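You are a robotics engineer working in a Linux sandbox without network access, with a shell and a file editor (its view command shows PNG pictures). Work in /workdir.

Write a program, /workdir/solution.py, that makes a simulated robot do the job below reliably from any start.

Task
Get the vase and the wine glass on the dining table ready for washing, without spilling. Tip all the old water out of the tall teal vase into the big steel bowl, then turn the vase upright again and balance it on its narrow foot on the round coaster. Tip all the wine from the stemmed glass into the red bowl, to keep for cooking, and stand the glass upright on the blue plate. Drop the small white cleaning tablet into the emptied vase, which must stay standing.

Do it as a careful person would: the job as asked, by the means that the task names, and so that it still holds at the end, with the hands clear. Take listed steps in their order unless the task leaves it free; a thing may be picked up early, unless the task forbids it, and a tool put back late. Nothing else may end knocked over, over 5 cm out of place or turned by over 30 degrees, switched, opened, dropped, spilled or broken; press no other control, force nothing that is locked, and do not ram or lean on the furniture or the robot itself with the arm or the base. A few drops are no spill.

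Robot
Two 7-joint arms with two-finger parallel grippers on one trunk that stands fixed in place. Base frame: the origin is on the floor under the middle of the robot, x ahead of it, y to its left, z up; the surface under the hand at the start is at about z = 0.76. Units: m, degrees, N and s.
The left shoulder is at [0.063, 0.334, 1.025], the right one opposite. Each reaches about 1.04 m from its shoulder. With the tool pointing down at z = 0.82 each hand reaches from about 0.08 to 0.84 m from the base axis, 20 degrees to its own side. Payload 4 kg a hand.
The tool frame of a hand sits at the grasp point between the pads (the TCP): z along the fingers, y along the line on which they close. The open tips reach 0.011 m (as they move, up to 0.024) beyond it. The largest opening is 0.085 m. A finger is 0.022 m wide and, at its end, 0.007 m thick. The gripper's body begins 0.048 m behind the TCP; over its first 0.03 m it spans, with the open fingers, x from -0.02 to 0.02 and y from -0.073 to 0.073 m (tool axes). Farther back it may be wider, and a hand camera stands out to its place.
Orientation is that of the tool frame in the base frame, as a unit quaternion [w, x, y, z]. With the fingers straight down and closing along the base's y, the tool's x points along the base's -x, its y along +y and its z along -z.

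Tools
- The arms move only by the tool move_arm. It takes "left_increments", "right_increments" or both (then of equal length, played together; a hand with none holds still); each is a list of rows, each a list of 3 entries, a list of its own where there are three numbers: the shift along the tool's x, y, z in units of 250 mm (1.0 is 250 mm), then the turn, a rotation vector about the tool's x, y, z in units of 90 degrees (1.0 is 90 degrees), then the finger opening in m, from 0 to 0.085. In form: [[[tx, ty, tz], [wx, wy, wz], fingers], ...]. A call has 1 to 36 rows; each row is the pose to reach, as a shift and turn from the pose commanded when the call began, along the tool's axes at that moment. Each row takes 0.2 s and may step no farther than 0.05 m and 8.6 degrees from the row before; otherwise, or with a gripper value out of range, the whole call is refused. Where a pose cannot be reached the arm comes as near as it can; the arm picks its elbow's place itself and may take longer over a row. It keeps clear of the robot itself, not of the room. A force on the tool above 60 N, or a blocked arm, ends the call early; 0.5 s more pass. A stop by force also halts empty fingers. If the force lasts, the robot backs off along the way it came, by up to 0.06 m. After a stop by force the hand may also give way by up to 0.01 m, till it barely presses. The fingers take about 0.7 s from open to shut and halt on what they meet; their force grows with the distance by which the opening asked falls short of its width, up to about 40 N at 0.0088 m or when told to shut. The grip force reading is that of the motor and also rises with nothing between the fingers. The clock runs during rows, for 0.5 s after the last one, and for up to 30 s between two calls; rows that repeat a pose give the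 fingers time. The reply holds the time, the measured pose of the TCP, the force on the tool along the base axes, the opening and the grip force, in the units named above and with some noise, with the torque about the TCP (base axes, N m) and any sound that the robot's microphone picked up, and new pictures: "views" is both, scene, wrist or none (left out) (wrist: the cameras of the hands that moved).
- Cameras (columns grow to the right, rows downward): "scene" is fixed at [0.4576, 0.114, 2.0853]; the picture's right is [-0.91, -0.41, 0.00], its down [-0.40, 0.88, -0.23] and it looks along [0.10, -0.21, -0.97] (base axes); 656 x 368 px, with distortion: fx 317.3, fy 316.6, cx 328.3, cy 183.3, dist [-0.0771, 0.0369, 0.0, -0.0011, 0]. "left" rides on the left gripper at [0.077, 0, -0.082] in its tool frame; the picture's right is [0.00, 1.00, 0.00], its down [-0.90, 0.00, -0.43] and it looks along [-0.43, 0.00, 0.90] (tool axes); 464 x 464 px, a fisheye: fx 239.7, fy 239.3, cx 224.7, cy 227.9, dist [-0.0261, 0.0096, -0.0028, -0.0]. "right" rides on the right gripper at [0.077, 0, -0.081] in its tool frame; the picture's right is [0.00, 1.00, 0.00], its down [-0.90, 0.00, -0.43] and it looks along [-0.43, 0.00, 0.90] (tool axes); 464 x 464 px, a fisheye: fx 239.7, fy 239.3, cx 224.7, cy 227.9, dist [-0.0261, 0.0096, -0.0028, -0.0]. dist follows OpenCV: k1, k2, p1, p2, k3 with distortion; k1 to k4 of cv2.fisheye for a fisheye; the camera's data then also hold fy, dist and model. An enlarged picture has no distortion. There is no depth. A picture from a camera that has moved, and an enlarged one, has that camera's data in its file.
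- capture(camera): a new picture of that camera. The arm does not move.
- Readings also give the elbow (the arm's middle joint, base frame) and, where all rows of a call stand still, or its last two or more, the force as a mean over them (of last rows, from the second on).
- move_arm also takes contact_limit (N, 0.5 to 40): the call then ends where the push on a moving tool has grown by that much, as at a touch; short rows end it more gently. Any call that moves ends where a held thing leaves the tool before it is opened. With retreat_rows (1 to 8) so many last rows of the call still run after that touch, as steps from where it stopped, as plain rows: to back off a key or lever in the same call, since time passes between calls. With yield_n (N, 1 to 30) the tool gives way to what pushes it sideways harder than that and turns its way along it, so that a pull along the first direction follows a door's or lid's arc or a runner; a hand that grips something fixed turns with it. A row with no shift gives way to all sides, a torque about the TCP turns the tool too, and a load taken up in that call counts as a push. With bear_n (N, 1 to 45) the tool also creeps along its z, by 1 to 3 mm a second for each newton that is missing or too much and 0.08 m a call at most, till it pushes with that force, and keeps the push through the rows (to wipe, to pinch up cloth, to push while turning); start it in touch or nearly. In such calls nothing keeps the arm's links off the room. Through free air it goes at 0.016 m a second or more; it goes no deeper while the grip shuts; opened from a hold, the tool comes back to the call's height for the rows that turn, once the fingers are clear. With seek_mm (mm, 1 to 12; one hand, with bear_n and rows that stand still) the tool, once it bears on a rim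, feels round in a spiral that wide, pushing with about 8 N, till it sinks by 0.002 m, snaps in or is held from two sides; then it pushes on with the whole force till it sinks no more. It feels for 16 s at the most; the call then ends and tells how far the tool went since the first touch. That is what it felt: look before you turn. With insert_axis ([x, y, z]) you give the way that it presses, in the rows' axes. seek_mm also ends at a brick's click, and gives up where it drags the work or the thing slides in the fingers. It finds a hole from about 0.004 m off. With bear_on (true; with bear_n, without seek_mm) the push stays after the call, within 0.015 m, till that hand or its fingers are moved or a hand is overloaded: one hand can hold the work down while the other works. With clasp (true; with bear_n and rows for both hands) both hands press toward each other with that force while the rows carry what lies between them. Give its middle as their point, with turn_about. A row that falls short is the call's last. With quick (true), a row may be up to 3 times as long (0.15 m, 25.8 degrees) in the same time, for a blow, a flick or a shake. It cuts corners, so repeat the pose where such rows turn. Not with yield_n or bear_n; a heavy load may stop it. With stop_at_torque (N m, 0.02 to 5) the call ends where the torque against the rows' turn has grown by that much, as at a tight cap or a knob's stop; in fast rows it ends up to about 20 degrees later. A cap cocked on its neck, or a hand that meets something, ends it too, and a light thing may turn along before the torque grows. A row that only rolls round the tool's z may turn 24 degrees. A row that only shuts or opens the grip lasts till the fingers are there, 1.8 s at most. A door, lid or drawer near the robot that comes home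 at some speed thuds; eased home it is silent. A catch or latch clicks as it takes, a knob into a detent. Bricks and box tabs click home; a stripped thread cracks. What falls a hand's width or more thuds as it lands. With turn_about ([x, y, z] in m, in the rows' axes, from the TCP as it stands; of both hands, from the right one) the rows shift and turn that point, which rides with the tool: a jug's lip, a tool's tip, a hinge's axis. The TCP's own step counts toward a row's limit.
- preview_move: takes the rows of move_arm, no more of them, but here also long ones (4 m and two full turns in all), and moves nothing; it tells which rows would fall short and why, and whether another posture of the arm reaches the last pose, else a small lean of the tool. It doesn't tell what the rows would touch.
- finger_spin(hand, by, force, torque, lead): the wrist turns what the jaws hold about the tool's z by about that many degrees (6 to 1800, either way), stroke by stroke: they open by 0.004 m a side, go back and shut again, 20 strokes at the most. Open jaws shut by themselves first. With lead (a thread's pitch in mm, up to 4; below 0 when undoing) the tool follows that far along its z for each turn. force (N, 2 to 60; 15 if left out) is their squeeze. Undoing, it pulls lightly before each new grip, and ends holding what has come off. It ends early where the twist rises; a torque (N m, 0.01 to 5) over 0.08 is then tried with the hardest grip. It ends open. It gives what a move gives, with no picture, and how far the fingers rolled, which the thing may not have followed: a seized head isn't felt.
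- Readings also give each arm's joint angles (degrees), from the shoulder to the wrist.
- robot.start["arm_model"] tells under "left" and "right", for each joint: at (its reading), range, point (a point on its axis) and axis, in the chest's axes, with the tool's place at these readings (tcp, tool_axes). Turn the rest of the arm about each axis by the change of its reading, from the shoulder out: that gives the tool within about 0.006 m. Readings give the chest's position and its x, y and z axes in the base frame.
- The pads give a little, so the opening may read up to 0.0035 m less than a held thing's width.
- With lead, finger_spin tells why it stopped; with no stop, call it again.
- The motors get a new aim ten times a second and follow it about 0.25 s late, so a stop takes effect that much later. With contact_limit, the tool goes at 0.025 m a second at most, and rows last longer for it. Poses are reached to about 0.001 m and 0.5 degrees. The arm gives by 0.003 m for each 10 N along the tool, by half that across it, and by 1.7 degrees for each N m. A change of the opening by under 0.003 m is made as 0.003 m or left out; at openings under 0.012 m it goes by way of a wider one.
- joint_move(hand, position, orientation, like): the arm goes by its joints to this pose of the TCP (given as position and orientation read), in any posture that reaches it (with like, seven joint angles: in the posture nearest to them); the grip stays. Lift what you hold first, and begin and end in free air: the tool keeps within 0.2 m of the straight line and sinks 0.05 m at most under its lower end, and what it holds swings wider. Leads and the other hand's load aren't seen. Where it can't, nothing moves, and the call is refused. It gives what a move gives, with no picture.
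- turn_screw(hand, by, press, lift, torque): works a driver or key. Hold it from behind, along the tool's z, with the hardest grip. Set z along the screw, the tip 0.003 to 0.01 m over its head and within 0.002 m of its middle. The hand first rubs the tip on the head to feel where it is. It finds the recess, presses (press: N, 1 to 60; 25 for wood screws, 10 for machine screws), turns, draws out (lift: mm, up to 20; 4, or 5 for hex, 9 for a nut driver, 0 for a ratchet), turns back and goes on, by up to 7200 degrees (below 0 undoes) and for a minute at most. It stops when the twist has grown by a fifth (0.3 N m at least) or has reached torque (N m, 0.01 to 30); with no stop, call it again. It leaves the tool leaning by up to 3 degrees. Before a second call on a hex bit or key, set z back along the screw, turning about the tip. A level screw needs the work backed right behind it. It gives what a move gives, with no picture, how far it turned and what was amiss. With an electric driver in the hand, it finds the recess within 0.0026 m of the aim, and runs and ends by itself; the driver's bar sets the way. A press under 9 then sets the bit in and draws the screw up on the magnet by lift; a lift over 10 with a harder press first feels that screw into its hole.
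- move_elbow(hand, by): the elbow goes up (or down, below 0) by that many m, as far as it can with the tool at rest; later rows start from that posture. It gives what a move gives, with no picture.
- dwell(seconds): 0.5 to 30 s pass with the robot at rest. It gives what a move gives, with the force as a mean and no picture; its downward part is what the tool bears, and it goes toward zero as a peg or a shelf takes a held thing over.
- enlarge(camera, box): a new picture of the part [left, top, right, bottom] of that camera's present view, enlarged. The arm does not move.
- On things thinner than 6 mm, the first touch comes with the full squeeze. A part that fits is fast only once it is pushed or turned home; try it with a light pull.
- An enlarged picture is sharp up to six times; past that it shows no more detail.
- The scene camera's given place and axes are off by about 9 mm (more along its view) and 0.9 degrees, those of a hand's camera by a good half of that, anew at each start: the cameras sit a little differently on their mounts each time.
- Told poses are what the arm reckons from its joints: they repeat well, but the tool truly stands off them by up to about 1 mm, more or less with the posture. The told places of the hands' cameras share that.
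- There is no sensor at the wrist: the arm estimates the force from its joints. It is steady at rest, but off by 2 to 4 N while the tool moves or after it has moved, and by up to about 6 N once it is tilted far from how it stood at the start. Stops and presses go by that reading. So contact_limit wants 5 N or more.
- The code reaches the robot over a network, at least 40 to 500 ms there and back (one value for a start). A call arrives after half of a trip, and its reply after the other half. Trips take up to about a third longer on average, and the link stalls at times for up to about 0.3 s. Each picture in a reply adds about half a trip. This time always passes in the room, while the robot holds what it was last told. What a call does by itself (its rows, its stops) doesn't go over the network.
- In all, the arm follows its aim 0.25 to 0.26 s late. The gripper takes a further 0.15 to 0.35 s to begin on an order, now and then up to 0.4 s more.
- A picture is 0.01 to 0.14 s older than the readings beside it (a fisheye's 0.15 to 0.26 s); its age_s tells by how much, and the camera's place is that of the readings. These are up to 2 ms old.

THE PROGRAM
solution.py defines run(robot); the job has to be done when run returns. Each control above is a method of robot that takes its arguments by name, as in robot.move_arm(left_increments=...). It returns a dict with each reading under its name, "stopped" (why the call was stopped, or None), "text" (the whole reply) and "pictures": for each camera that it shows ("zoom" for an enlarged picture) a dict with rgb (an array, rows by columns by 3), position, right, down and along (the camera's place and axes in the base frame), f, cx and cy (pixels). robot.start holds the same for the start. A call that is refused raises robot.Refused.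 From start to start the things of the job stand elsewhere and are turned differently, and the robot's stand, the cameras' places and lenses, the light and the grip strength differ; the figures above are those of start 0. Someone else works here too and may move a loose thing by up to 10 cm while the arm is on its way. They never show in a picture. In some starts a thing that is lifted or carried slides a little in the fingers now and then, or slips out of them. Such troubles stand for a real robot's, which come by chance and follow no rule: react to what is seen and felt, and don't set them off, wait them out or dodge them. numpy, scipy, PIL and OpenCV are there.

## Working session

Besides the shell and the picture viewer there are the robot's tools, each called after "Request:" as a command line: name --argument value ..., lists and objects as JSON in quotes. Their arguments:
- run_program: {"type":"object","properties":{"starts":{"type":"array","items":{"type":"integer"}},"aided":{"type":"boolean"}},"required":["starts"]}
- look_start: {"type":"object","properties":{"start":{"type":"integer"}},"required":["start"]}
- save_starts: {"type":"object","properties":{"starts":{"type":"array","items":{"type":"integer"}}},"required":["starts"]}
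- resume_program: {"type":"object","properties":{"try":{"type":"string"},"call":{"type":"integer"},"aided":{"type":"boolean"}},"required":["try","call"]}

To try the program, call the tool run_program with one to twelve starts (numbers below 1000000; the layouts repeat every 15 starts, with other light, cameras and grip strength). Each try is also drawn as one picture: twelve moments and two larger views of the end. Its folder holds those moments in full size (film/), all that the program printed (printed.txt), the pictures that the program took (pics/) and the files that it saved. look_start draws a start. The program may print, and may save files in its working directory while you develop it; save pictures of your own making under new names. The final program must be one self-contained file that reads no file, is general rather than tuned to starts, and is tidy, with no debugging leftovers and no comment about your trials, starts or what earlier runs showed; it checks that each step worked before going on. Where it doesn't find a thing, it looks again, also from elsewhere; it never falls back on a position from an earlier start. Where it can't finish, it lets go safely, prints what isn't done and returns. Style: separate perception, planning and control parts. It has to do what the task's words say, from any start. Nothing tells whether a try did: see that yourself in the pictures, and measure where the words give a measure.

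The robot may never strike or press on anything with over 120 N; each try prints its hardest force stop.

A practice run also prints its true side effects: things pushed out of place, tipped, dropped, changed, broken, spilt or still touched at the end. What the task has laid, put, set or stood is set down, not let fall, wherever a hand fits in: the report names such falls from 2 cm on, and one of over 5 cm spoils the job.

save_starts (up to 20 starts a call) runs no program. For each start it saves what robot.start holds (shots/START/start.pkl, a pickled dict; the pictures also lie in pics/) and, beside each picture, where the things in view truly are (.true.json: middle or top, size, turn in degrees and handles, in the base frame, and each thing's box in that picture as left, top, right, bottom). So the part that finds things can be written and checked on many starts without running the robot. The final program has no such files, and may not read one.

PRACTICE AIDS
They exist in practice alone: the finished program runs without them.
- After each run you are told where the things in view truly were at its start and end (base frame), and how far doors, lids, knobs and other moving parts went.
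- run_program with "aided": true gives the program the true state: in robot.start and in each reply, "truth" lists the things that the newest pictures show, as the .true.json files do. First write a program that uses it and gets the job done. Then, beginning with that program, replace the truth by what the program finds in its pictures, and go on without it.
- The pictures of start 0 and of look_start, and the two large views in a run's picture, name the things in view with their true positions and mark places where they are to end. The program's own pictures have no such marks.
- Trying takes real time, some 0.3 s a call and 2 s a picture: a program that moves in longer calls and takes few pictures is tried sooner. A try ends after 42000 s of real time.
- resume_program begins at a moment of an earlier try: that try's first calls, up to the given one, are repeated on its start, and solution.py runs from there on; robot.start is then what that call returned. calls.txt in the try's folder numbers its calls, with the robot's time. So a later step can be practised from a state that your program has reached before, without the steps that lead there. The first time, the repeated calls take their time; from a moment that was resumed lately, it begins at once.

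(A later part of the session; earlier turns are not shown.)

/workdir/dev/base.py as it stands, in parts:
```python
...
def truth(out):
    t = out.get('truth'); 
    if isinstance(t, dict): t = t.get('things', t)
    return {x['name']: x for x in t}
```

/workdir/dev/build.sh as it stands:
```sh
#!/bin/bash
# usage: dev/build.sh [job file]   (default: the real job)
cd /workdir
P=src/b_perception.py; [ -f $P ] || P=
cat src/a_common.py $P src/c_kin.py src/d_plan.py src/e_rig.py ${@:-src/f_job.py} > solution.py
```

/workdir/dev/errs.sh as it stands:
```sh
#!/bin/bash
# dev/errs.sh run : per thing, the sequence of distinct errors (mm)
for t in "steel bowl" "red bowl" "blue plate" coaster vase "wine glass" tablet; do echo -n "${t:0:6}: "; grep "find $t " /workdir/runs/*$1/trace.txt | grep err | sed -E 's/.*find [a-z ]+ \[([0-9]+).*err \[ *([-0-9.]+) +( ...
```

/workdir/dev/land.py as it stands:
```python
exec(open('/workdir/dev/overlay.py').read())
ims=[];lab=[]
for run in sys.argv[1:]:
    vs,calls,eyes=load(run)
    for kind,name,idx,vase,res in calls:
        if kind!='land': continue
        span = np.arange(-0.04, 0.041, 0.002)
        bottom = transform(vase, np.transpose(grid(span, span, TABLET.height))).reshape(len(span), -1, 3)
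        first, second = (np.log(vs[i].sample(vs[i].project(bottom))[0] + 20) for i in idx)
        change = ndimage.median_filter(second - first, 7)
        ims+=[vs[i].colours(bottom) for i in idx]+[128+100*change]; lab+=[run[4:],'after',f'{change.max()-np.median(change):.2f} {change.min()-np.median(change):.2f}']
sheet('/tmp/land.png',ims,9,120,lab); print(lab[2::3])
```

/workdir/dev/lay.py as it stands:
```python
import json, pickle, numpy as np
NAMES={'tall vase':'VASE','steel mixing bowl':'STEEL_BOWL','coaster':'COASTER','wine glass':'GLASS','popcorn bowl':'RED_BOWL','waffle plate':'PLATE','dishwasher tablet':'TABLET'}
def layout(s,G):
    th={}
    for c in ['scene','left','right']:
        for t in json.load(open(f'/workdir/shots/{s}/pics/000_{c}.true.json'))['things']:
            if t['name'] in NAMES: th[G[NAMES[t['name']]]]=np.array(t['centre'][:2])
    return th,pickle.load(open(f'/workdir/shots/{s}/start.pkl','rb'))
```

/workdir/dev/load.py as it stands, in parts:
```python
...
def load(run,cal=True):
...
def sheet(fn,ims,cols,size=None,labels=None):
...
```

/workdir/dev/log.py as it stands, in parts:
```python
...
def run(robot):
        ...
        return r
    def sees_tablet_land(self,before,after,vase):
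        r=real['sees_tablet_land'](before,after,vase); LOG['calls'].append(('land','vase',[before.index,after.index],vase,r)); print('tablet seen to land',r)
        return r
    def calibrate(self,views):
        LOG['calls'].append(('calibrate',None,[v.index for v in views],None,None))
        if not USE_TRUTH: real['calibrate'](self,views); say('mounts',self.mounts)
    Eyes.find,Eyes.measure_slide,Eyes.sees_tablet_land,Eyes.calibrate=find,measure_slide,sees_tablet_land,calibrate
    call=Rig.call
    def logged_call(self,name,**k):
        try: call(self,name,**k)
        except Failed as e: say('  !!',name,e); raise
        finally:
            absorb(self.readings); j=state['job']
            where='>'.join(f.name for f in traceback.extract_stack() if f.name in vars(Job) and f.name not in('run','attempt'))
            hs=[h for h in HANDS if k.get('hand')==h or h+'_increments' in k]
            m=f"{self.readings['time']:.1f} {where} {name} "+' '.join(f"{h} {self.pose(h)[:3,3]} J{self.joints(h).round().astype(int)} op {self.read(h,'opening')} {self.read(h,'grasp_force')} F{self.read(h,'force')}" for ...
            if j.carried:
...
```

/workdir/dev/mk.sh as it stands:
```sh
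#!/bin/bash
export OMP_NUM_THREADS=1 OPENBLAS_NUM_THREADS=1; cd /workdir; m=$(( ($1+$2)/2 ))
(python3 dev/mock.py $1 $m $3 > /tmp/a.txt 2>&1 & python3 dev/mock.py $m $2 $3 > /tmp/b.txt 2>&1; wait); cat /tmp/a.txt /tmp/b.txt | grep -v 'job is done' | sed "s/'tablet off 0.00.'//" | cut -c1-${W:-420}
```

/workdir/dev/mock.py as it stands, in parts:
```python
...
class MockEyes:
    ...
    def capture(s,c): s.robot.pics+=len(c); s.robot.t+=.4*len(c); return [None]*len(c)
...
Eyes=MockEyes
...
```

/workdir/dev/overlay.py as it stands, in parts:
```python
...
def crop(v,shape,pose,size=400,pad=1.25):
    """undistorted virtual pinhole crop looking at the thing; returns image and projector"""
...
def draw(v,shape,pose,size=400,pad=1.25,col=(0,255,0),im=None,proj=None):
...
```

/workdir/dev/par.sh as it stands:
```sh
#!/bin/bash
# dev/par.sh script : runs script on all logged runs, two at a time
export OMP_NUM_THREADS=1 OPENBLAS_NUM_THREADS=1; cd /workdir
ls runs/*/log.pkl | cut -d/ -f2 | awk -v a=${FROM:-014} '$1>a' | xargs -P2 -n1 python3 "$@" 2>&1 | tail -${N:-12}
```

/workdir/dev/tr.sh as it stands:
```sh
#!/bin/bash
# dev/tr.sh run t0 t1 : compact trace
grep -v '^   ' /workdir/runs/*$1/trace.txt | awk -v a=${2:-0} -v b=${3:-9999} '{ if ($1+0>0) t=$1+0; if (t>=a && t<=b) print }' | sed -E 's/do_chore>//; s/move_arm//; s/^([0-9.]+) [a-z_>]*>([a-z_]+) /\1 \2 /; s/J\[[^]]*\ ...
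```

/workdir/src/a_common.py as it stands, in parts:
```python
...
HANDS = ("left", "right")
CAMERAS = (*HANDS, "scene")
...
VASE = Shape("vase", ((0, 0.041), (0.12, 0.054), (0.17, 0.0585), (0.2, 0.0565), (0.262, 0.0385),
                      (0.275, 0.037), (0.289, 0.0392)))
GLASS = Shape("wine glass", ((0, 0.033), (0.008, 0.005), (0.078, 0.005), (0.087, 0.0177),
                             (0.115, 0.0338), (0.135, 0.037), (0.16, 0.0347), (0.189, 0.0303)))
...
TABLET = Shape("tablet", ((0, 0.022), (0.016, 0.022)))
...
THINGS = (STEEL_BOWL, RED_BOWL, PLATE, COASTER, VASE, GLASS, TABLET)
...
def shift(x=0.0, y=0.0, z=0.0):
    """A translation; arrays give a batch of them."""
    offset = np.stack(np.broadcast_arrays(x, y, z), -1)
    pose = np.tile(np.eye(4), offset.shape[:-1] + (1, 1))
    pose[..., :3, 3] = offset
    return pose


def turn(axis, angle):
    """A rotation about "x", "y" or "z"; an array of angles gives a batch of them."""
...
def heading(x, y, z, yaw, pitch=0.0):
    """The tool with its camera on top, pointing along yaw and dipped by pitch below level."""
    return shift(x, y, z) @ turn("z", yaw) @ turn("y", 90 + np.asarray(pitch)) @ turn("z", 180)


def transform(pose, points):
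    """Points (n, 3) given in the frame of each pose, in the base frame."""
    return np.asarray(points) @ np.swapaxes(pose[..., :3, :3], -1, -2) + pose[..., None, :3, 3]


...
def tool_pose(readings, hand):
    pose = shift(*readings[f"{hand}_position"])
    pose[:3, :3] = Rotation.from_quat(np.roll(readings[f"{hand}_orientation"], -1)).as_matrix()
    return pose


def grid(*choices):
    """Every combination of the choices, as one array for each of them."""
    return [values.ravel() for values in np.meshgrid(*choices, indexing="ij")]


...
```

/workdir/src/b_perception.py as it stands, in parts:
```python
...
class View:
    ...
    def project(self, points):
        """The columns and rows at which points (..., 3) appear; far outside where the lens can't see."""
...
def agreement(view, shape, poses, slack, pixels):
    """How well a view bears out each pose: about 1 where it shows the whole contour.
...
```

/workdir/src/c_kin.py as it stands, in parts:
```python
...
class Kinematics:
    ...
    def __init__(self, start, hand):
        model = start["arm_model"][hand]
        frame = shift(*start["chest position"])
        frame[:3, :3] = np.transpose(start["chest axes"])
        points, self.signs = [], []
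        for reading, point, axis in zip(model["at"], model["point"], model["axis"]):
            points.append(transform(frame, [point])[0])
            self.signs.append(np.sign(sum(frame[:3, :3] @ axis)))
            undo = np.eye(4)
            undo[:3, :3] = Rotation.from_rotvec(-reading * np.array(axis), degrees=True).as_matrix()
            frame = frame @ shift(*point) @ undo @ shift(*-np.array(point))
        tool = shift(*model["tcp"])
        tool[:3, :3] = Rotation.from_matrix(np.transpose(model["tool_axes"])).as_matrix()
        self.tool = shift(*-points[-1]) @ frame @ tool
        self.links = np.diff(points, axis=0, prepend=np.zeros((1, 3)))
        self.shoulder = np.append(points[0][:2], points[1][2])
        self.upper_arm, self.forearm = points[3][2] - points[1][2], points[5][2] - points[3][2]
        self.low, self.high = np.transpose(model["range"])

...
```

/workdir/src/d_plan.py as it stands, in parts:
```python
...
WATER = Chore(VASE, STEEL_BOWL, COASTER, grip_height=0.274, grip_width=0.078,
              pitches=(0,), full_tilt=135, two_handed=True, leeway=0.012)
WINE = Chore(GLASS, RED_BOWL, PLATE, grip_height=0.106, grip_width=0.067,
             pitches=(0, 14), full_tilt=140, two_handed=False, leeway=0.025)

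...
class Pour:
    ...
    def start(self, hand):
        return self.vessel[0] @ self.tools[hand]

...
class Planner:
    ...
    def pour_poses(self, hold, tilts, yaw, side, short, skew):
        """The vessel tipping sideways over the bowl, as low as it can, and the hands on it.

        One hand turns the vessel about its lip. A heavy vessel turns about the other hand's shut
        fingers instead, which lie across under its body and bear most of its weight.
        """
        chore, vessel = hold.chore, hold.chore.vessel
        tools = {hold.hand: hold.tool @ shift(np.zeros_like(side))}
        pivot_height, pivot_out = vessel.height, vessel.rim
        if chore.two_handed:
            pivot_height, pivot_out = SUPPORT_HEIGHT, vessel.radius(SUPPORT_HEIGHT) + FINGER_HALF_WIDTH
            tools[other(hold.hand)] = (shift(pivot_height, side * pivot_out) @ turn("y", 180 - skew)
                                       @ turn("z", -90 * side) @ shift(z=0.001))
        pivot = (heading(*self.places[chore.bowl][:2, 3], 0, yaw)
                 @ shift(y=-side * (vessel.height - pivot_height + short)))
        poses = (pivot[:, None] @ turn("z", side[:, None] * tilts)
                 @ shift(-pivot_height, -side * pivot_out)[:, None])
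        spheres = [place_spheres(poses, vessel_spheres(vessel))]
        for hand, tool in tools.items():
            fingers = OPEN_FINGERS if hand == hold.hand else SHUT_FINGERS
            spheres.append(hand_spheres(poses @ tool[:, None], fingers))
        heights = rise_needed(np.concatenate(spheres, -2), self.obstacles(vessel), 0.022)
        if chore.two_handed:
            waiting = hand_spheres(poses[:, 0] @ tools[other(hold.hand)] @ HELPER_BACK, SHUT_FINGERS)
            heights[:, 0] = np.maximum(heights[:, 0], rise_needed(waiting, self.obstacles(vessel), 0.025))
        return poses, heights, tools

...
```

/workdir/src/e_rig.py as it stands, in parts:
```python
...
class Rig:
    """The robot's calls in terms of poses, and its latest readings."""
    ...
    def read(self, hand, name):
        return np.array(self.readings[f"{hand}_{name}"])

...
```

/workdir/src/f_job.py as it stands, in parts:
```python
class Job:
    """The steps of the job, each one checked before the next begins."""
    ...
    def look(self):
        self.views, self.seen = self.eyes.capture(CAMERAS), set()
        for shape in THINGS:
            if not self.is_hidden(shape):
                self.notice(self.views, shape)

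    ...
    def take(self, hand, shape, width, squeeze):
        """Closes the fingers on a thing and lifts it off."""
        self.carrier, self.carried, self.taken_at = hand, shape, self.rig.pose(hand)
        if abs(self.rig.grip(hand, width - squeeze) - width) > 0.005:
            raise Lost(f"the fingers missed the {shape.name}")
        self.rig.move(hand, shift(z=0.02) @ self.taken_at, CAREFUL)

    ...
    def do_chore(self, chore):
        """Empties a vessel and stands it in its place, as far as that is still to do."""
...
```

View /tmp/v.png

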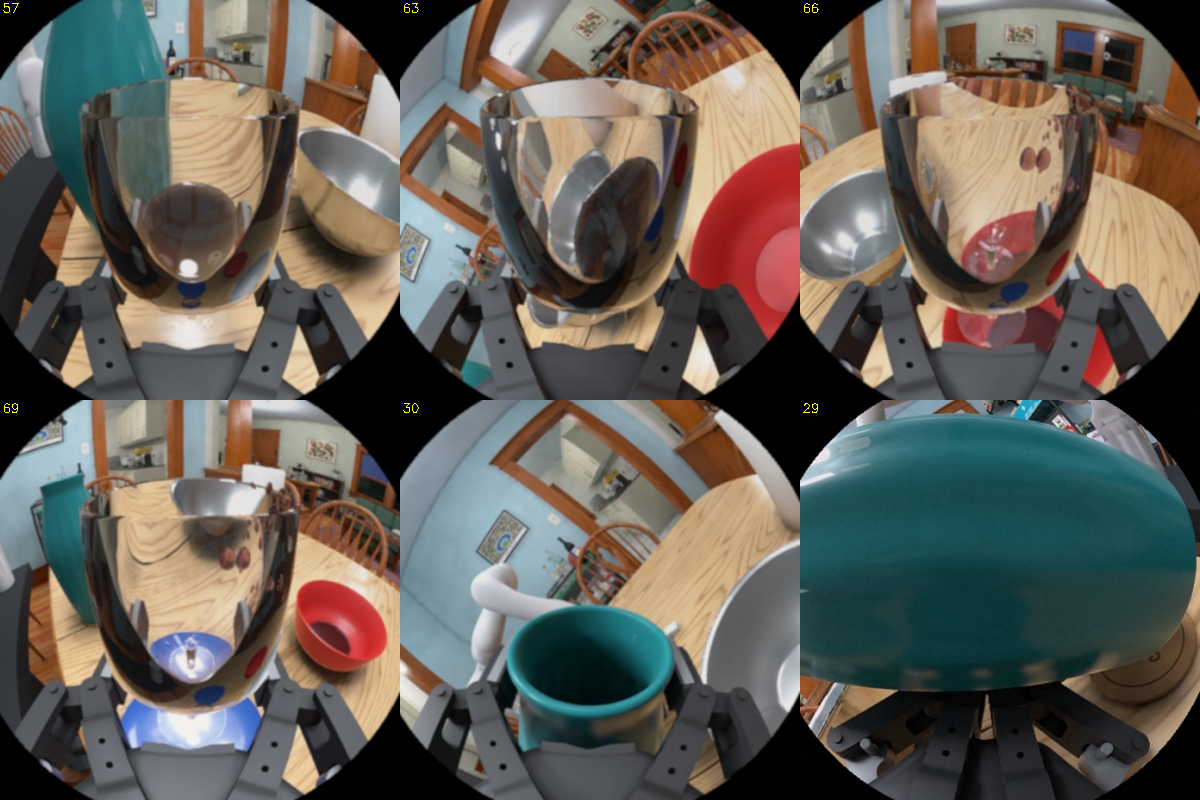

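```bash
cd /workdir && python3 - <<'EOF'
def sub(fn,a,b):
    s=open(fn).read(); assert s.count(a)==1,(fn,a,s.count(a)); open(fn,'w').write(s.replace(a,b))
sub('src/d_plan.py','''        pivot = (heading(*self.places[chore.bowl][:2, 3], 0, yaw)
                 @ shift(y=-side * (vessel.height - pivot_height + short)))
        poses = (pivot[:, None] @ turn("z", side[:, None] * tilts)
                 @ shift(-pivot_height, -side * pivot_out)[:, None])
''','''        to_bowl = (vessel.height - pivot_height) * np.sin(np.radians(np.maximum(tilts, 90))) + short[:, None]
        poses = (heading(*self.places[chore.bowl][:2, 3], 0, yaw)[:, None] @ shift(y=-side[:, None] * to_bowl)
                 @ turn("z", side[:, None] * tilts) @ shift(-pivot_height, -side * pivot_out)[:, None])
''')
sub('dev/log.py','''    call=Rig.call
''','''    capture=Eyes.capture
    def zooming(self,cameras):
        vs=capture(self,cameras); j=state['job']
        if len(cameras)==1 and j.carried is TABLET:
            c,r=(int(x[0]) for x in vs[0].project(transform(j.places[VASE],[(0,0,.016)])))
            z=robot.enlarge(camera=cameras[0],box=[c-32,r-32,c+32,r+32])['pictures']['zoom']['rgb']; cv2.imwrite('bottom.png',np.asarray(z,np.uint8)[...,::-1])
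        return vs
    Eyes.capture=zooming
    call=Rig.call
''')
EOF
dev/mk.sh 0 16 0 | cut -c1-200;  dev/build.sh src/f_job.py dev/log.py dev/notruth.py
```

```text
0 t 338 calls 93 pics 97 cpu 8 vase tilt 135 h 0.13/0.12/0.11 off 0.053 wine tilt 140 h 0.11/0.09/0.07 off 0.021 {} []
1 t 345 calls 94 pics 97 cpu 8 vase tilt 135 h 0.11/0.09/0.09 off 0.054 wine tilt 140 h 0.13/0.10/0.08 off 0.021 {} []
A step did not work: the right hand fell short by 0.026 m and 0 degrees
2 t 349 calls 94 pics 97 cpu 8 vase tilt 135 h 0.10/0.09/0.09 off 0.071 wine tilt 140 h 0.11/0.09/0.07 off 0.021 {} ['SHORT right take_stock>clear_hands>park>travel [ -17.   21.   18.  121.  120. -117
3 t 342 calls 94 pics 97 cpu 8 vase tilt 135 h 0.12/0.09/0.09 off 0.072 wine tilt 140 h 0.11/0.09/0.07 off 0.021 {} []
4 t 350 calls 93 pics 97 cpu 8 vase tilt 135 h 0.12/0.11/0.09 off 0.071 wine tilt 140 h 0.11/0.09/0.07 off 0.021 {} []
5 t 344 calls 93 pics 97 cpu 8 vase tilt 135 h 0.10/0.09/0.09 off 0.071 wine tilt 140 h 0.11/0.09/0.07 off 0.021 {} []
6 t 357 calls 96 pics 97 cpu 8 vase tilt 135 h 0.09/0.09/0.09 off 0.071 wine tilt 140 h 0.11/0.09/0.07 off 0.021 {} []
7 t 356 calls 94 pics 97 cpu 8 vase tilt 135 h 0.10/0.09/0.09 off 0.071 wine tilt 140 h 0.11/0.09/0.07 off 0.021 {} []
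8 t 368 calls 95 pics 97 cpu 8 vase tilt 135 h 0.10/0.09/0.09 off 0.071 wine tilt 140 h 0.11/0.09/0.07 off 0.021 {} []
9 t 339 calls 92 pics 97 cpu 8 vase tilt 135 h 0.10/0.09/0.09 off 0.052 wine tilt 140 h 0.11/0.09/0.07 off 0.021 {} []
A step did not work: the left hand fell short by 0.025 m and 0 degrees
A step did not work: the left hand fell short by 0.025 m and 0 degrees
A step did not work: the left hand fell short by 0.025 m and 0 degrees
A step did not work: the left hand fell short by 0.025 m and 0 degrees
A step did not work: the left hand fell short by 0.025 m and 0 degrees
A step did not work: the left hand fell short by 0.025 m and 0 degrees
A step did not work: the left hand fell short by 0.025 m and 0 degrees
A step did not work: the left hand fell short by 0.025 m and 0 degrees
A step did not work: the left hand fell short by 0.025 m and 0 degrees
A step did not work: the left hand fell short by 0.025 m and 0 degrees
A step did not work: the left hand fell short by 0.025 m and 0 degrees
A step did not work: the left hand fell short by 0.025 m and 0 degrees
A step did not work: the left hand fell short by 0.025 m and 0 degrees
A step did not work: the left hand fell short by 0.025 m and 0 degrees
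A step did not work: the left hand fell short by 0.025 m and 0 degrees
A step did not work: the left hand fell short by 0.025 m and 0 degrees
Not done: tipping the vase out into the steel bowl
Not done: standing the vase on the coaster
Not done: tipping the wine glass out into the red bowl
Not done: standing the wine glass on the blue plate
Not done: dropping the tablet into the vase
10 t 1730 calls 422 pics 341 cpu 48 {'thing': (-0.023, 'give_up>clear_hands>put_back>carry_over>carry left vase', 1683)} ['SHORT left empty>travel [  -3.   85.    3.   48.   95. -117.   43.]', 'SHORT 
11 t 359 calls 94 pics 97 cpu 8 vase tilt 135 h 0.09/0.09/0.09 off 0.071 wine tilt 140 h 0.11/0.09/0.07 off 0.021 {} []
12 t 344 calls 94 pics 97 cpu 8 vase tilt 135 h 0.11/0.09/0.09 off 0.054 wine tilt 140 h 0.16/0.12/0.08 off 0.021 {} []
13 t 337 calls 92 pics 97 cpu 8 vase tilt 135 h 0.23/0.18/0.12 off 0.072 wine tilt 140 h 0.11/0.09/0.07 off 0.021 {} []
14 t 335 calls 92 pics 97 cpu 8 vase tilt 135 h 0.09/0.09/0.09 off 0.071 wine tilt 140 h 0.11/0.09/0.07 off 0.021 {} []
15 t 342 calls 93 pics 97 cpu 8 vase tilt 135 h 0.13/0.12/0.11 off 0.053 wine tilt 140 h 0.11/0.09/0.07 off 0.021 {} []
```

Request:
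run_program --starts '[5,8]' --aided true

```text
start 5: the program ran to its end; ended at 385 s after 222 calls; force stops 0; side effects: none; picture: runs/021_start5/film.png
truly, at the start (base frame, m): tall vase middle [0.657, 0.128, 0.905], turned -87.0 degrees; steel mixing bowl middle [0.733, -0.167, 0.822], turned 88.0 degrees; coaster middle [0.497, -0.188, 0.763], turned -9.0 degrees; wine glass middle [0.402, -0.309, 0.855], turned 78.0 degrees; popcorn bowl middle [0.691, -0.55, 0.806], turned -26.0 degrees; waffle plate middle [0.41, -0.486, 0.773], turned -171.0 degrees; dishwasher tablet middle [0.526, 0.098, 0.768], turned 61.0 degrees
truly, at the end (base frame, m): tall vase middle [0.499, -0.178, 0.912], turned -90.0 degrees; steel mixing bowl middle [0.733, -0.167, 0.822], turned 88.0 degrees; coaster middle [0.497, -0.188, 0.763], turned -9.0 degrees; wine glass middle [0.396, -0.495, 0.86], turned 44.0 degrees; popcorn bowl middle [0.691, -0.55, 0.806], turned -26.0 degrees; waffle plate middle [0.41, -0.486, 0.773], turned -171.0 degrees; dishwasher tablet middle [0.51, -0.181, 0.783], turned 17.0 degrees
TRUTH MOVED vase [0.498, -0.185, 0.914] -> [0.499, -0.178, 0.912] tilt 0 at 158.2
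TRUTH MOVED wine glass [0.41, -0.481, 0.865] -> [0.401, -0.488, 0.863] tilt 5 at 259.7
TRUTH MOVED wine glass [0.401, -0.488, 0.863] -> [0.396, -0.495, 0.86] tilt 0 at 262.7
A step did not work: stopped (left hand): the held thing left the tool; the commanded pose is now the measured one
A step did not work: the left hand fell short by 0.041 m and 0 degrees
tablet seen to land True
The job is done.

start 8: the program ran to its end; ended at 432 s after 230 calls; force stops 0; side effects: none; picture: runs/021_start8/film.png
truly, at the start (base frame, m): tall vase middle [0.682, 0.105, 0.905], turned 41.0 degrees; steel mixing bowl middle [0.763, -0.149, 0.822], turned 89.0 degrees; coaster middle [0.512, 0.052, 0.763], turned -8.0 degrees; wine glass middle [0.411, -0.321, 0.855], turned -32.0 degrees; popcorn bowl middle [0.727, -0.429, 0.806], turned 89.0 degrees; waffle plate middle [0.504, -0.542, 0.773], turned -3.0 degrees; dishwasher tablet middle [0.467, 0.154, 0.768], turned -49.0 degrees
truly, at the end (base frame, m): tall vase middle [0.503, 0.052, 0.912], turned 142.0 degrees; steel mixing bowl middle [0.763, -0.149, 0.822], turned 89.0 degrees; coaster middle [0.512, 0.052, 0.763], turned -8.0 degrees; wine glass middle [0.504, -0.54, 0.86], turned -52.0 degrees; popcorn bowl middle [0.727, -0.429, 0.806], turned 89.0 degrees; waffle plate middle [0.504, -0.542, 0.773], turned -3.0 degrees; dishwasher tablet middle [0.502, 0.052, 0.783], turned -3.0 degrees
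A step did not work: stopped in row 6 (right hand): the held thing left the tool; the commanded pose is now the measured one
tablet seen to land True
The job is done.
```

```bash
cd /workdir; dev/tr.sh 021_start5 48 345 | grep -vE 'close_in|lay_fingers|travel joint' | sed -E 's/F\[[^]]*\]//g; s/twist [-0-9.]+//; s/in hand//' | cut -c1-140
```

```text
53.8 take right [0.658 0.131 1.035] op 0.0783 37.9   | tilt 0  [-130 0 -3.]
56.4 take right [0.659 0.131 1.054] op 0.0783 38.2   | tilt 0  [-130 1 -1.]
63.6 carry right [ 0.424 -0.054 1.129] op 0.0783 37.5   | tilt 0  [-130 -0 -1.]
65.0 carry right [ 0.424 -0.053 1.129] op 0.0783 37.4   | tilt 0  [-130 0 -1.]
68.3 empty left [0.42 0.411 1.29 ] op 0.0 29.1   | tilt 0  [-130 0 -1.]
 !! joint_move joint_move was refused: it found no way there; nothing moved
 !! joint_move joint_move was refused: it found no way there; nothing moved
 !! joint_move joint_move was refused: it found no way there; nothing moved
85.2 travel left [ 0.531 -0.013 0.899] op 0.0 28.7   | tilt 0  [-130 0 -1.]
87.3 empty left [ 0.501 -0.085 0.917] op 0.0 29.2   | tilt 0  [-130 0 -1.]
97.7 tip_out left [ 0.48 -0.077 0.879] op 0.0 29.2  right [ 0.595 -0.115 1.064] op 0.0783 37.9   | tilt 49  [-129 1 -1.]
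104.6 tip_out left [ 0.478 -0.077 0.96 ] op 0.0 29.0  right [ 0.682 -0.146 1.011] op 0.078 37.7   | tilt 93  [-130 -1 -2.]
110.5 tip_out left [ 0.541 -0.1 1.102] op 0.0 28.9  right [ 0.724 -0.161 0.994] op 0.0777 38.8   | tilt 136  [-130 -1 -1.]
115.2 tip_out dwell  | tilt 136  [-130 -1 -1.]
119.8 tip_out left [ 0.479 -0.077 0.877] op 0.0 29.5  right [ 0.643 -0.132 1.014] op 0.0777 37.8   | tilt 68  [-130 -1 -1.]
124.5 tip_out left [ 0.479 -0.077 0.916] op 0.0 29.1  right [ 0.423 -0.052 1.128] op 0.0777 37.8   | tilt 1  [-129 -1 -1.]
126.9 empty left [ 0.532 -0.013 0.9 ] op 0.0 29.9   | tilt 1  [-130 -2 -1.]
130.0 travel left [ 0.532 -0.013 1.18 ] op 0.0 29.1   | tilt 1  [-130 -2 -1.]
141.6 park left [0.421 0.41 1.29 ] op 0.0853 0.0   | tilt 1  [-130 -2 -1.]
145.9 carry right [ 0.498 -0.186 1.141] op 0.0771 37.9   | tilt 3  [-136 -0 1.]
147.5 carry right [ 0.498 -0.186 1.141] op 0.0771 37.3   | tilt 3  [-136 0 1.]
151.6 lower right [ 0.498 -0.187 1.074] op 0.0771 37.7   | tilt 3  [-137 -1 1.]
 !! stopped in row 16 (right hand): the force on the tool changed by as much as was asked
156.6 set_down right [ 0.497 -0.185 1.05 ] op 0.0771 38.3   | tilt 3  [-136 0 1.]
TRUTH MOVED vase [0.498, -0.185, 0.914] -> [0.499, -0.178, 0.912] tilt 0 at 158.2
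158.2 let_go right [ 0.497 -0.185 1.05 ] op 0.0853 0.1 
161.3 let_go right [ 0.48 -0.249 1.05 ] op 0.0853 0.1 
163.3 travel right [ 0.48 -0.249 1.181] op 0.0853 0.1 
177.2 travel right [ 0.382 -0.386 1.019] op 0.0853 0.0 
196.3 take right [ 0.404 -0.306 0.866] op 0.0667 37.9   | tilt 0  [-11 -0 -1.]
198.2 take right [ 0.404 -0.306 0.885] op 0.0679 37.9   | tilt 11  [-15 -1 -4.]
206.3 carry right [ 0.724 -0.591 0.987] op 0.0679 37.6   | tilt 11  [-15 -0 -4.]
207.8 carry right [ 0.725 -0.588 0.986] op 0.0679 37.8   | tilt 11  [-15 -0 -4.]
212.6 tip_out right [ 0.758 -0.628 0.946] op 0.0647 38.2   | tilt 51  [-11 1 -3.]
219.3 tip_out right [ 0.757 -0.626 0.963] op 0.0647 37.9   | tilt 95  [-11 0 -4.]
225.2 tip_out right [ 0.725 -0.587 0.988] op 0.0612 30.8   | tilt 139  [-5 -0 -4.]
229.8 tip_out dwell  | tilt 139  [-5 -0 -4.]
234.7 tip_out right [ 0.762 -0.632 0.954] op 0.0612 31.4   | tilt 71  [-6 1 -3.]
239.5 tip_out right [ 0.725 -0.588 0.987] op 0.0568 22.2   | tilt 12  [ 1 0 -3.]
245.7 carry right [ 0.411 -0.479 0.969] op 0.0568 22.5   | tilt 12  [ 1 0 -3.]
247.2 carry right [ 0.411 -0.48 0.971] op 0.0568 21.9   | tilt 12  [ 1 0 -2.]
251.4 lower right [ 0.412 -0.48 0.896] op 0.0568 21.9   | tilt 12  [ 1 0 -2.]
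257.2 set_down right [ 0.411 -0.479 0.863] op 0.0568 21.7   | tilt 12  [ 2 0 -3.]
TRUTH MOVED wine glass [0.41, -0.481, 0.865] -> [0.401, -0.488, 0.863] tilt 5 at 259.7
259.7 let_go right [ 0.411 -0.479 0.863] op 0.0853 0.0 
TRUTH MOVED wine glass [0.401, -0.488, 0.863] -> [0.396, -0.495, 0.86] tilt 0 at 262.7
262.7 let_go right [ 0.366 -0.524 0.877] op 0.0853 0.0 
265.8 travel right [ 0.365 -0.523 1.18 ] op 0.0853 0.1 
272.9 pick_tablet left [0.42 0.41 1.29] op 0.0603 0.1 
 !! joint_move joint_move was refused: it found no way there; nothing moved
288.6 travel left [0.526 0.096 0.866] op 0.0603 0.1 
300.7 take left [0.526 0.098 0.786] op 0.0249 22.0   | tilt 0  [-1 0 18.]
302.6 take left [0.526 0.098 0.805] op 0.0249 22.6   | tilt 0  [-1 -0 18.]
304.6 pick_tablet left [0.527 0.095 0.866] op 0.0249 21.8   | tilt 0  [-0 -0 17.]
308.6 travel left [0.527 0.095 1.18 ] op 0.0249 22.5   | tilt 0  [-0 -0 18.]
 !! joint_move stopped (left hand): the held thing left the tool
312.2 let_go left [0.531 0.047 1.173] op 0.0609 0.1 
314.0 let_go left [0.528 0.045 1.197] op 0.0609 0.1 
323.3 park left [0.42 0.41 1.29] op 0.0853 0.1 
326.8 pick_tablet left [0.42 0.41 1.29] op 0.0603 0.0 
337.5 travel left [0.534 0.05 0.866] op 0.0603 0.1 
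```

```bash
cd /workdir && dev/tr.sh 021_start8 0 440 | grep -B5 -A6 'left the tool' | sed -E 's/twist [-0-9.]+//; s/in hand//' | cut -c1-140; dev/tr.sh 021_start8 0 440 | grep -E 'take|lower|dwell twist.*tilt 1[0-9][0-9]' | cut -c1-140; dev/errs.sh 021_start8 | grep -E 'coas|vase'; python3 - <<'EOF'
exec(open('/workdir/dev/load.py').read())
sheet('/tmp/v.png',[cv2.imread(f'/workdir/runs/021_start{s}/bottom.png')[...,::-1]*1.8 for s in (5,8)],2,450)
EOF
```

```text
43.3 close_in right [0.637 0.099 1.033] op 0.0851 0.1 F[ 1 3.5 -3.1]
47.6 close_in right [0.685 0.105 1.034] op 0.0851 0.2 F[ 1.6 3 -2.3]
50.3 close_in right [0.684 0.105 1.034] op 0.0851 0.1 F[ 1.9 2.7 -1.9]
51.9 take right [0.684 0.104 1.034] op 0.0785 34.5 F[ 1.3 1.5 -1.7]  | tilt 0  [-129 -1 -1.]
54.5 take right [0.684 0.105 1.054] op 0.0785 34.2 F[ 1.4 0.5 -14.7]  | tilt 0  [-129 0 -1.]
 !! stopped in row 6 (right hand): the held thing left the tool
57.8 carry right [0.689 0.089 1.083] op 0.0634 0.1 F[ 2.3 1.2 -2.5]  | tilt 1  [-178 -13 -0.]
60.2 let_go right [0.689 0.089 1.081] op 0.0851 0.1 F[ 2.6 1.1 -2.1]
63.3 let_go right [0.626 0.073 1.082] op 0.0851 0.0 F[ 4.3 1.7 -3.8]
65.4 travel right [0.626 0.073 1.179] op 0.0851 0.1 F[ 2.2 1.2 -2.4]
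76.7 travel joint_move right [ 0.42 -0.49 1.29] op 0.0851 0.1 F[ 3.5 0.6 -0.8]
91.3 travel joint_move right [0.601 0.095 1.18 ] op 0.0851 0.0 F[1.5 3.4 0.8]
51.9 take right [0.684 0.104 1.034] op 0.0785 34.5 F[ 1.3 1.5 -1.7] twist 0.10 | tilt 0 in hand [-129 -1 -1.]
54.5 take right [0.684 0.105 1.054] op 0.0785 34.2 F[ 1.4 0.5 -14.7] twist 0.08 | tilt 0 in hand [-129 0 -1.]
111.0 take right [0.686 0.102 1.034] op 0.0785 34.9 F[-0.4 1.1 -1.2] twist 0.06 | tilt 0 in hand [-129 -1 -3.]
113.6 take right [0.686 0.102 1.054] op 0.0785 34.8 F[ 1.7 2.1 -14.1] twist -0.01 | tilt 0 in hand [-129 0 -2.]
172.7 tip_out dwell twist 0.79 | tilt 133 in hand [-129 0 -2.]
208.9 lower right [0.513 0.056 1.067] op 0.0769 34.8 F[ 0.6 -2.2 -6.2] twist -0.35 | tilt 2 in hand [-132 -5 -2.]
272.0 take right [ 0.412 -0.322 0.866] op 0.0667 34.5 F[-3.1 3.4 -1.2] twist 0.11 | tilt 0 in hand [-11 -0 2.]
273.9 take right [ 0.411 -0.323 0.886] op 0.0667 34.8 F[-1.8 2.9 -4.1] twist -0.06 | tilt 1 in hand [-10 -0 3.]
304.7 tip_out dwell twist -0.10 | tilt 140 in hand [-11 -1 2.]
325.9 lower right [ 0.503 -0.541 0.896] op 0.0647 34.7 F[-3.1 2.5 0.2] twist 0.03 | tilt 1 in hand [-8 -0 2.]
391.2 take left [0.459 0.163 0.788] op 0.0251 20.8 F[ 1.8 -1.4 0.4] twist -0.12 | tilt 0 in hand [ 1 -0 24.]
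393.0 take left [0.459 0.164 0.808] op 0.0251 20.0 F[ 2.8 -1.6 -1.4] twist -0.09 | tilt 1 in hand [ 1 1 24.]
coaste: 0:(0,2) 
vase: 0:(2,0) 8:(1,0) 11:(2,-1) 17:(0,-1) 23:(1,0) 59:(0,1) 95:(0,4) 108:(0,1) 
```

View /tmp/v.png

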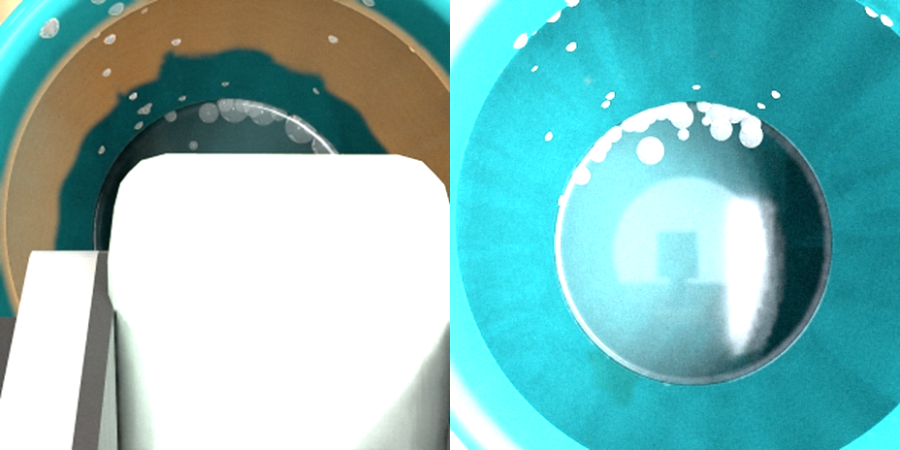

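```bash
cd /workdir
sed -i 's/full_tilt=135, two/full_tilt=120, two/; s/full_tilt=140, two/full_tilt=125, two/' src/d_plan.py
cat > dev/ev4.py <<'EOF'
exec(open('/workdir/dev/overlay.py').read())
# held vessels: (views, hand, tool, true pose)
def held_sets(vs,sh):
    i=0
    while i<len(vs)-2:
        if [v.camera for v in vs[i:i+3]]==list(CAMERAS):
            V=vs[i:i+3]; t=V[-1].truth[sh.name]; rd=V[0].readings
            for h in HANDS:
                T=tool_pose(rd,h); l=T[:3,:3].T@(t['centre']-T[:3,3])
                if rd[h+'_grasp_force']>5 and rd[h+'_opening']>.05 and np.linalg.norm(l-((-.14,0,0) if sh is VASE else(-.02,0,0)))<.04: yield V,h,T,t
            i+=3
        else: i+=1
if __name__=='__main__':
  for run in sys.argv[1:]:
    vs,calls,eyes=load(run); out=[]; ims=[]; lab=[]
    for V,h,T,t in held_sets(vs,GLASS):
        if abs(T[2,1])>.2: continue
        own=[v for v in V if v.camera==h]; H=.106 if run>'02' else .121
        pitch=np.degrees(np.arcsin(-T[2,2])); base=np.linalg.inv(heading(0,0,0,0)@shift(H,0,.002)@turn('y',-pitch))
        s,p,d=grid(np.arange(-.02,.03,.002),np.arange(-24,25,2.),np.arange(-.009,.01,.003)); P=T@shift(z=d)@turn('y',p)@base@shift(z=-s)
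        sc=np.concatenate([agreement(own[0],GLASS,B,.0012,1.) for B in np.array_split(P,5)]); b=sc.argmax(); r=P[b]; b0=(sc*(abs(d)<1e-6)).argmax()
        e=T[:3,:3].T@((r@shift(z=.095))[:3,3]-t['centre'])*1000
        out.append(f"{V[0].index}: {p[b]:.0f},{p[b0]:.0f}/{t['tilt']} e{e[0]:.0f},{e[2]:.0f} s{sc[b]:.2f}|"); ims.append(draw(own[0],GLASS,r,200,1.0)); lab.append(run[4:]+' '+out[-1][:12])
    print(run[:3],run[9:].ljust(2),*out); pickle.dump((ims,lab),open(f'/tmp/ims_{run}.pkl','wb'))
EOF
N=20 dev/par.sh dev/ev4.py
```

```text
014 12 35: -4,-4/0 e-1,-5 s0.28| 38: 10,-4/0 e-9,11 s0.27| 43: -6,-2/0 e-2,-9 s0.23| 46: -4,-4/0 e-1,-6 s0.28|
014 40 35: -2,-2/0 e-0,-4 s0.30| 38: 6,-2/1 e-7,5 s0.21| 43: 0,0/0 e-2,-2 s0.18| 46: 8,0/0 e-8,7 s0.28|
015 0  35: 6,-4/0 e0,9 s0.29| 38: 6,-6/1 e-8,7 s0.18| 43: 2,-2/1 e-1,3 s0.15| 46: 4,-2/1 e-11,7 s0.20|
015 1  35: 6,6/0 e-0,0 s0.24| 46: -6,8/0 e-3,-4 s0.23| 49: 2,-12/3 e39,-22 s0.11| 54: 20,16/4 e1,11 s0.09| 57: 22,16/4 e8,10 s0.10|
015 13 35: 8,-2/0 e-5,6 s0.25| 38: 0,0/0 e-1,-3 s0.20| 43: 8,-2/0 e-6,6 s0.20| 46: 2,2/0 e-0,1 s0.26|
015 2  35: 10,-10/0 e-8,11 s0.24| 38: 8,-4/0 e-6,8 s0.24| 43: 8,-6/0 e-6,8 s0.23| 46: 8,-8/0 e-6,9 s0.19|
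015 3  35: 6,0/0 e-7,7 s0.24| 38: 2,0/0 e0,1 s0.20| 43: 4,-2/1 e0,3 s0.22| 46: 6,0/0 e-9,7 s0.22|
015 4  52: 2,0/0 e-1,2 s0.31| 55: 2,-2/0 e-1,1 s0.28| 60: 2,-2/3 e-9,4 s0.21| 63: 20,-4/3 e-17,22 s0.20|
015 5  46: -2,-12/0 e-0,-0 s0.25| 57: 0,0/1 e-10,2 s0.18|
015 6  52: 4,-6/0 e-9,6 s0.34| 55: 2,2/0 e-1,3 s0.17| 60: 0,-4/3 e0,3 s0.21| 63: 2,-12/2 e-8,7 s0.22|
020 7  56: -2,-8/0 e0,-4 s0.21| 59: -6,-6/0 e6,-9 s0.19| 65: -6,-6/0 e6,-9 s0.22| 68: 2,-8/0 e-1,-0 s0.21| 71: 2,-8/0 e-0,-1 s0.29|
021 5  56: -10,-12/11 e0,-1 s0.15| 59: -6,-6/11 e-2,1 s0.15| 65: 2,2/12 e-26,8 s0.10| 68: 0,-10/12 e-11,12 s0.12| 71: 0,-14/12 e-9,11 s0.13|
021 8  74: -4,-4/1 e1,-3 s0.20| 77: -4,-4/0 e-0,-2 s0.21| 83: -4,-4/1 e4,-2 s0.21| 86: -8,-2/1 e3,-6 s0.31| 89: -2,-2/1 e2,-2 s0.30|
```

```bash
cd /workdir && python3 - <<'EOF'
exec(open('/workdir/dev/overlay.py').read())
vs,calls,eyes=load('021_start5')
ims=[vs[i].rgb[40:400,50:410] for i in (54,57,69,72)]; lab=[54,57,69,72]
for i in (68,70,71,73):
    v=vs[i]; t=v.truth['wine glass']; ims.append(crop(v,GLASS,shift(*t['centre'])@shift(z=-.095),330,1.5)[0]); lab.append(f'{i} {v.camera}')
sheet('/tmp/v.png',ims,4,330,lab)
EOF
```

```text
(no output)
```

View /tmp/v.png

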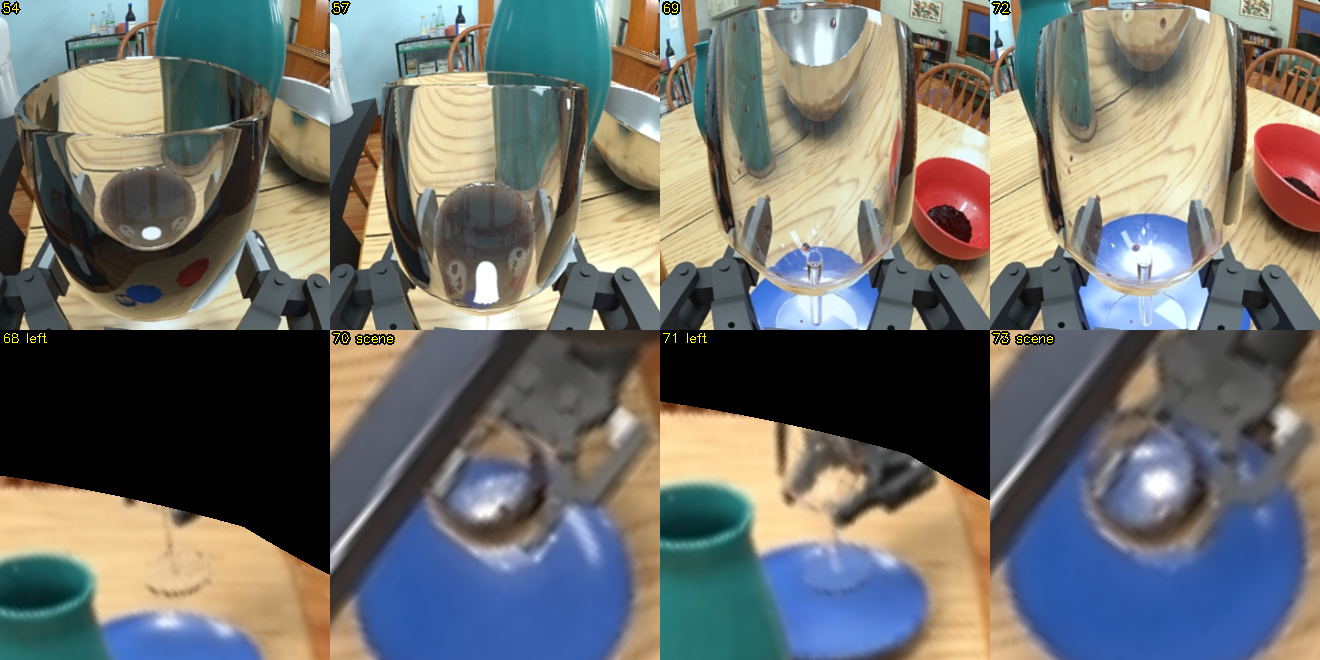

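```bash
cd /workdir && grep -nE '^ *[0-9]+.* 1(6[5-9]|7[0-6])\.' runs/021_start5/calls.txt | cut -c1-100 | head; head -3 runs/021_start5/calls.txt | cut -c1-150
cat > dev/mkres.py <<'EOF'
"""python3 dev/mkres.py run > /tmp/res.py : constants that let a Job be rebuilt in a resumed try"""
exec(open('/workdir/dev/load.py').read())
vs,calls,eyes=load(sys.argv[1]); st=pickle.load(open(glob.glob(f'/workdir/runs/*{sys.argv[1]}/log.pkl')[-1],'rb'))['start']
print('START=',repr({k:st[k] for k in('arm_model','chest position','chest axes')}))
print('MOUNTS=',{k:v.tolist() for k,v in eyes.mounts.items()}); print('LENSES=',{k:v.tolist() for k,v in eyes.lenses.items()})
print('''
def resumed(self,robot,init=Job.__init__):
    robot.start.update(START); robot.start.setdefault('pictures',{}); init(self,robot)
    self.eyes.mounts.update({k:np.array(v) for k,v in MOUNTS.items()}); self.eyes.lenses={k:np.array(v) for k,v in LENSES.items()}
Job.__init__=resumed
''')
EOF
python3 dev/mkres.py 021_start5 > dev/res5.py
cat > dev/e10.py <<'EOF'

USE_TRUTH=True
from dataclasses import replace
def experiment(self):
    self.look(); self.emptied.add(VASE); chore=replace(WINE,grip_height=H,grip_width=W,pitches=(PITCH,))
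    self.look=lambda:None; self.seen=set(THINGS); take=self.take
    self.take=lambda h,s,w,squeeze:take(h,s,w,SQ)
    self.do_chore(chore)
Job.run=experiment
EOF
echo "H,W,PITCH,SQ=.106,.067,0,.015" > /tmp/p.py; dev/build.sh src/f_job.py dev/log.py dev/res5.py dev/e10.py /tmp/p.py; python3 -c "import solution"
```

```text
82:82 167.6 s joint_move
83:83 167.8 s capture
84:84 168.0 s capture
85:85 168.2 s capture
86:86 175.0 s joint_move
1 2.8 s joint_move
2 6.8 s joint_move
3 7.0 s capture
```

Request:
resume_program --try "021_start5" --call 82 --aided true

```text
start 5: the program ran to its end; ended at 272 s after 38 calls; force stops 0; side effects: none; picture: runs/022_start5/film.png
truly, at the start (base frame, m): tall vase middle [0.657, 0.128, 0.905], turned -87.0 degrees; steel mixing bowl middle [0.733, -0.167, 0.822], turned 88.0 degrees; coaster middle [0.497, -0.188, 0.763], turned -9.0 degrees; wine glass middle [0.402, -0.309, 0.855], turned 78.0 degrees; popcorn bowl middle [0.691, -0.55, 0.806], turned -26.0 degrees; waffle plate middle [0.41, -0.486, 0.773], turned -171.0 degrees; dishwasher tablet middle [0.526, 0.098, 0.768], turned 61.0 degrees
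truly, at the end (base frame, m): tall vase middle [0.499, -0.181, 0.912], turned -90.0 degrees; steel mixing bowl middle [0.733, -0.167, 0.822], turned 88.0 degrees; coaster middle [0.497, -0.188, 0.763], turned -9.0 degrees; wine glass middle [0.411, -0.485, 0.86], turned 169.0 degrees; popcorn bowl middle [0.691, -0.55, 0.806], turned -26.0 degrees; waffle plate middle [0.41, -0.486, 0.773], turned -171.0 degrees; dishwasher tablet middle [0.526, 0.098, 0.768], turned 61.0 degrees
```

```bash
cd /workdir && cat > dev/hand.sh <<'EOF'
#!/bin/bash
# dev/hand.sh run : changes of the in-hand pose
/workdir/dev/tr.sh $1 | grep -E 'in hand|!!|TRUTH' | grep -v refused | sed -E 's/^([0-9]+)[.0-9]* ([a-z_]+) .*(op 0\.0[2-8][0-9]* [0-9]+).*\| /\1 \2 \3 /; s/^([0-9]+)[.0-9]* ([a-z_]+) .*\| /\1 \2 /; s/in hand //; s/-0([ .])/0\1/g; s/\[ /[/' | awk '{k=$(NF-2) $(NF-1) $NF; if (k!=p || $2=="lower") print; p=k}' | cut -c1-90
EOF
chmod +x dev/hand.sh; W=300 dev/hand.sh 022_start5
```

```text
207 take op 0.0679 38 tilt 0 [-11 0 -2.]
209 take op 0.0693 37 tilt 1 [-13 0 -3.]
216 carry op 0.0693 37 tilt 1 [-13 1 -3.]
222 carry op 0.0621 33 tilt 1 [-6 1 -3.]
224 carry op 0.0621 33 tilt 1 [-6 1 -2.]
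227 tip_out op 0.0621 33 tilt 49 [-5 1 -2.]
233 tip_out op 0.0577 22 tilt 88 [1 0 -2.]
238 tip_out op 0.0577 21 tilt 126 [1 -1 -2.]
250 tip_out op 0.0577 21 tilt 1 [0 0 -2.]
257 carry op 0.0577 22 tilt 1 [1 0 -1.]
258 carry op 0.0577 22 tilt 1 [1 1 -2.]
261 lower op 0.0577 21 tilt 1 [1 1 -2.]
266 set_down op 0.0577 21 tilt 1 [0 0 -2.]
```

```bash
cd /workdir
cat > dev/e11.py <<'EOF'

USE_TRUTH=True
from dataclasses import replace
def experiment(self):
    self.look(); self.emptied.add(VASE); chore=replace(WINE,grip_height=H,grip_width=W,pitches=(PITCH,))
    self.look=lambda:None; self.seen=set(THINGS); take=self.take; tip=self.tip_out
    self.take=lambda h,s,w,squeeze:take(h,s,w,SQ)
    self.tip_out=lambda p:[tip(p) for _ in range(N)]
    self.do_chore(chore)
Job.run=experiment
EOF
echo "H,W,PITCH,SQ,N=.106,.067,0,.067,5" > /tmp/p.py; dev/build.sh src/f_job.py dev/log.py dev/res5.py dev/e11.py /tmp/p.py
```

```text
(no output)
```

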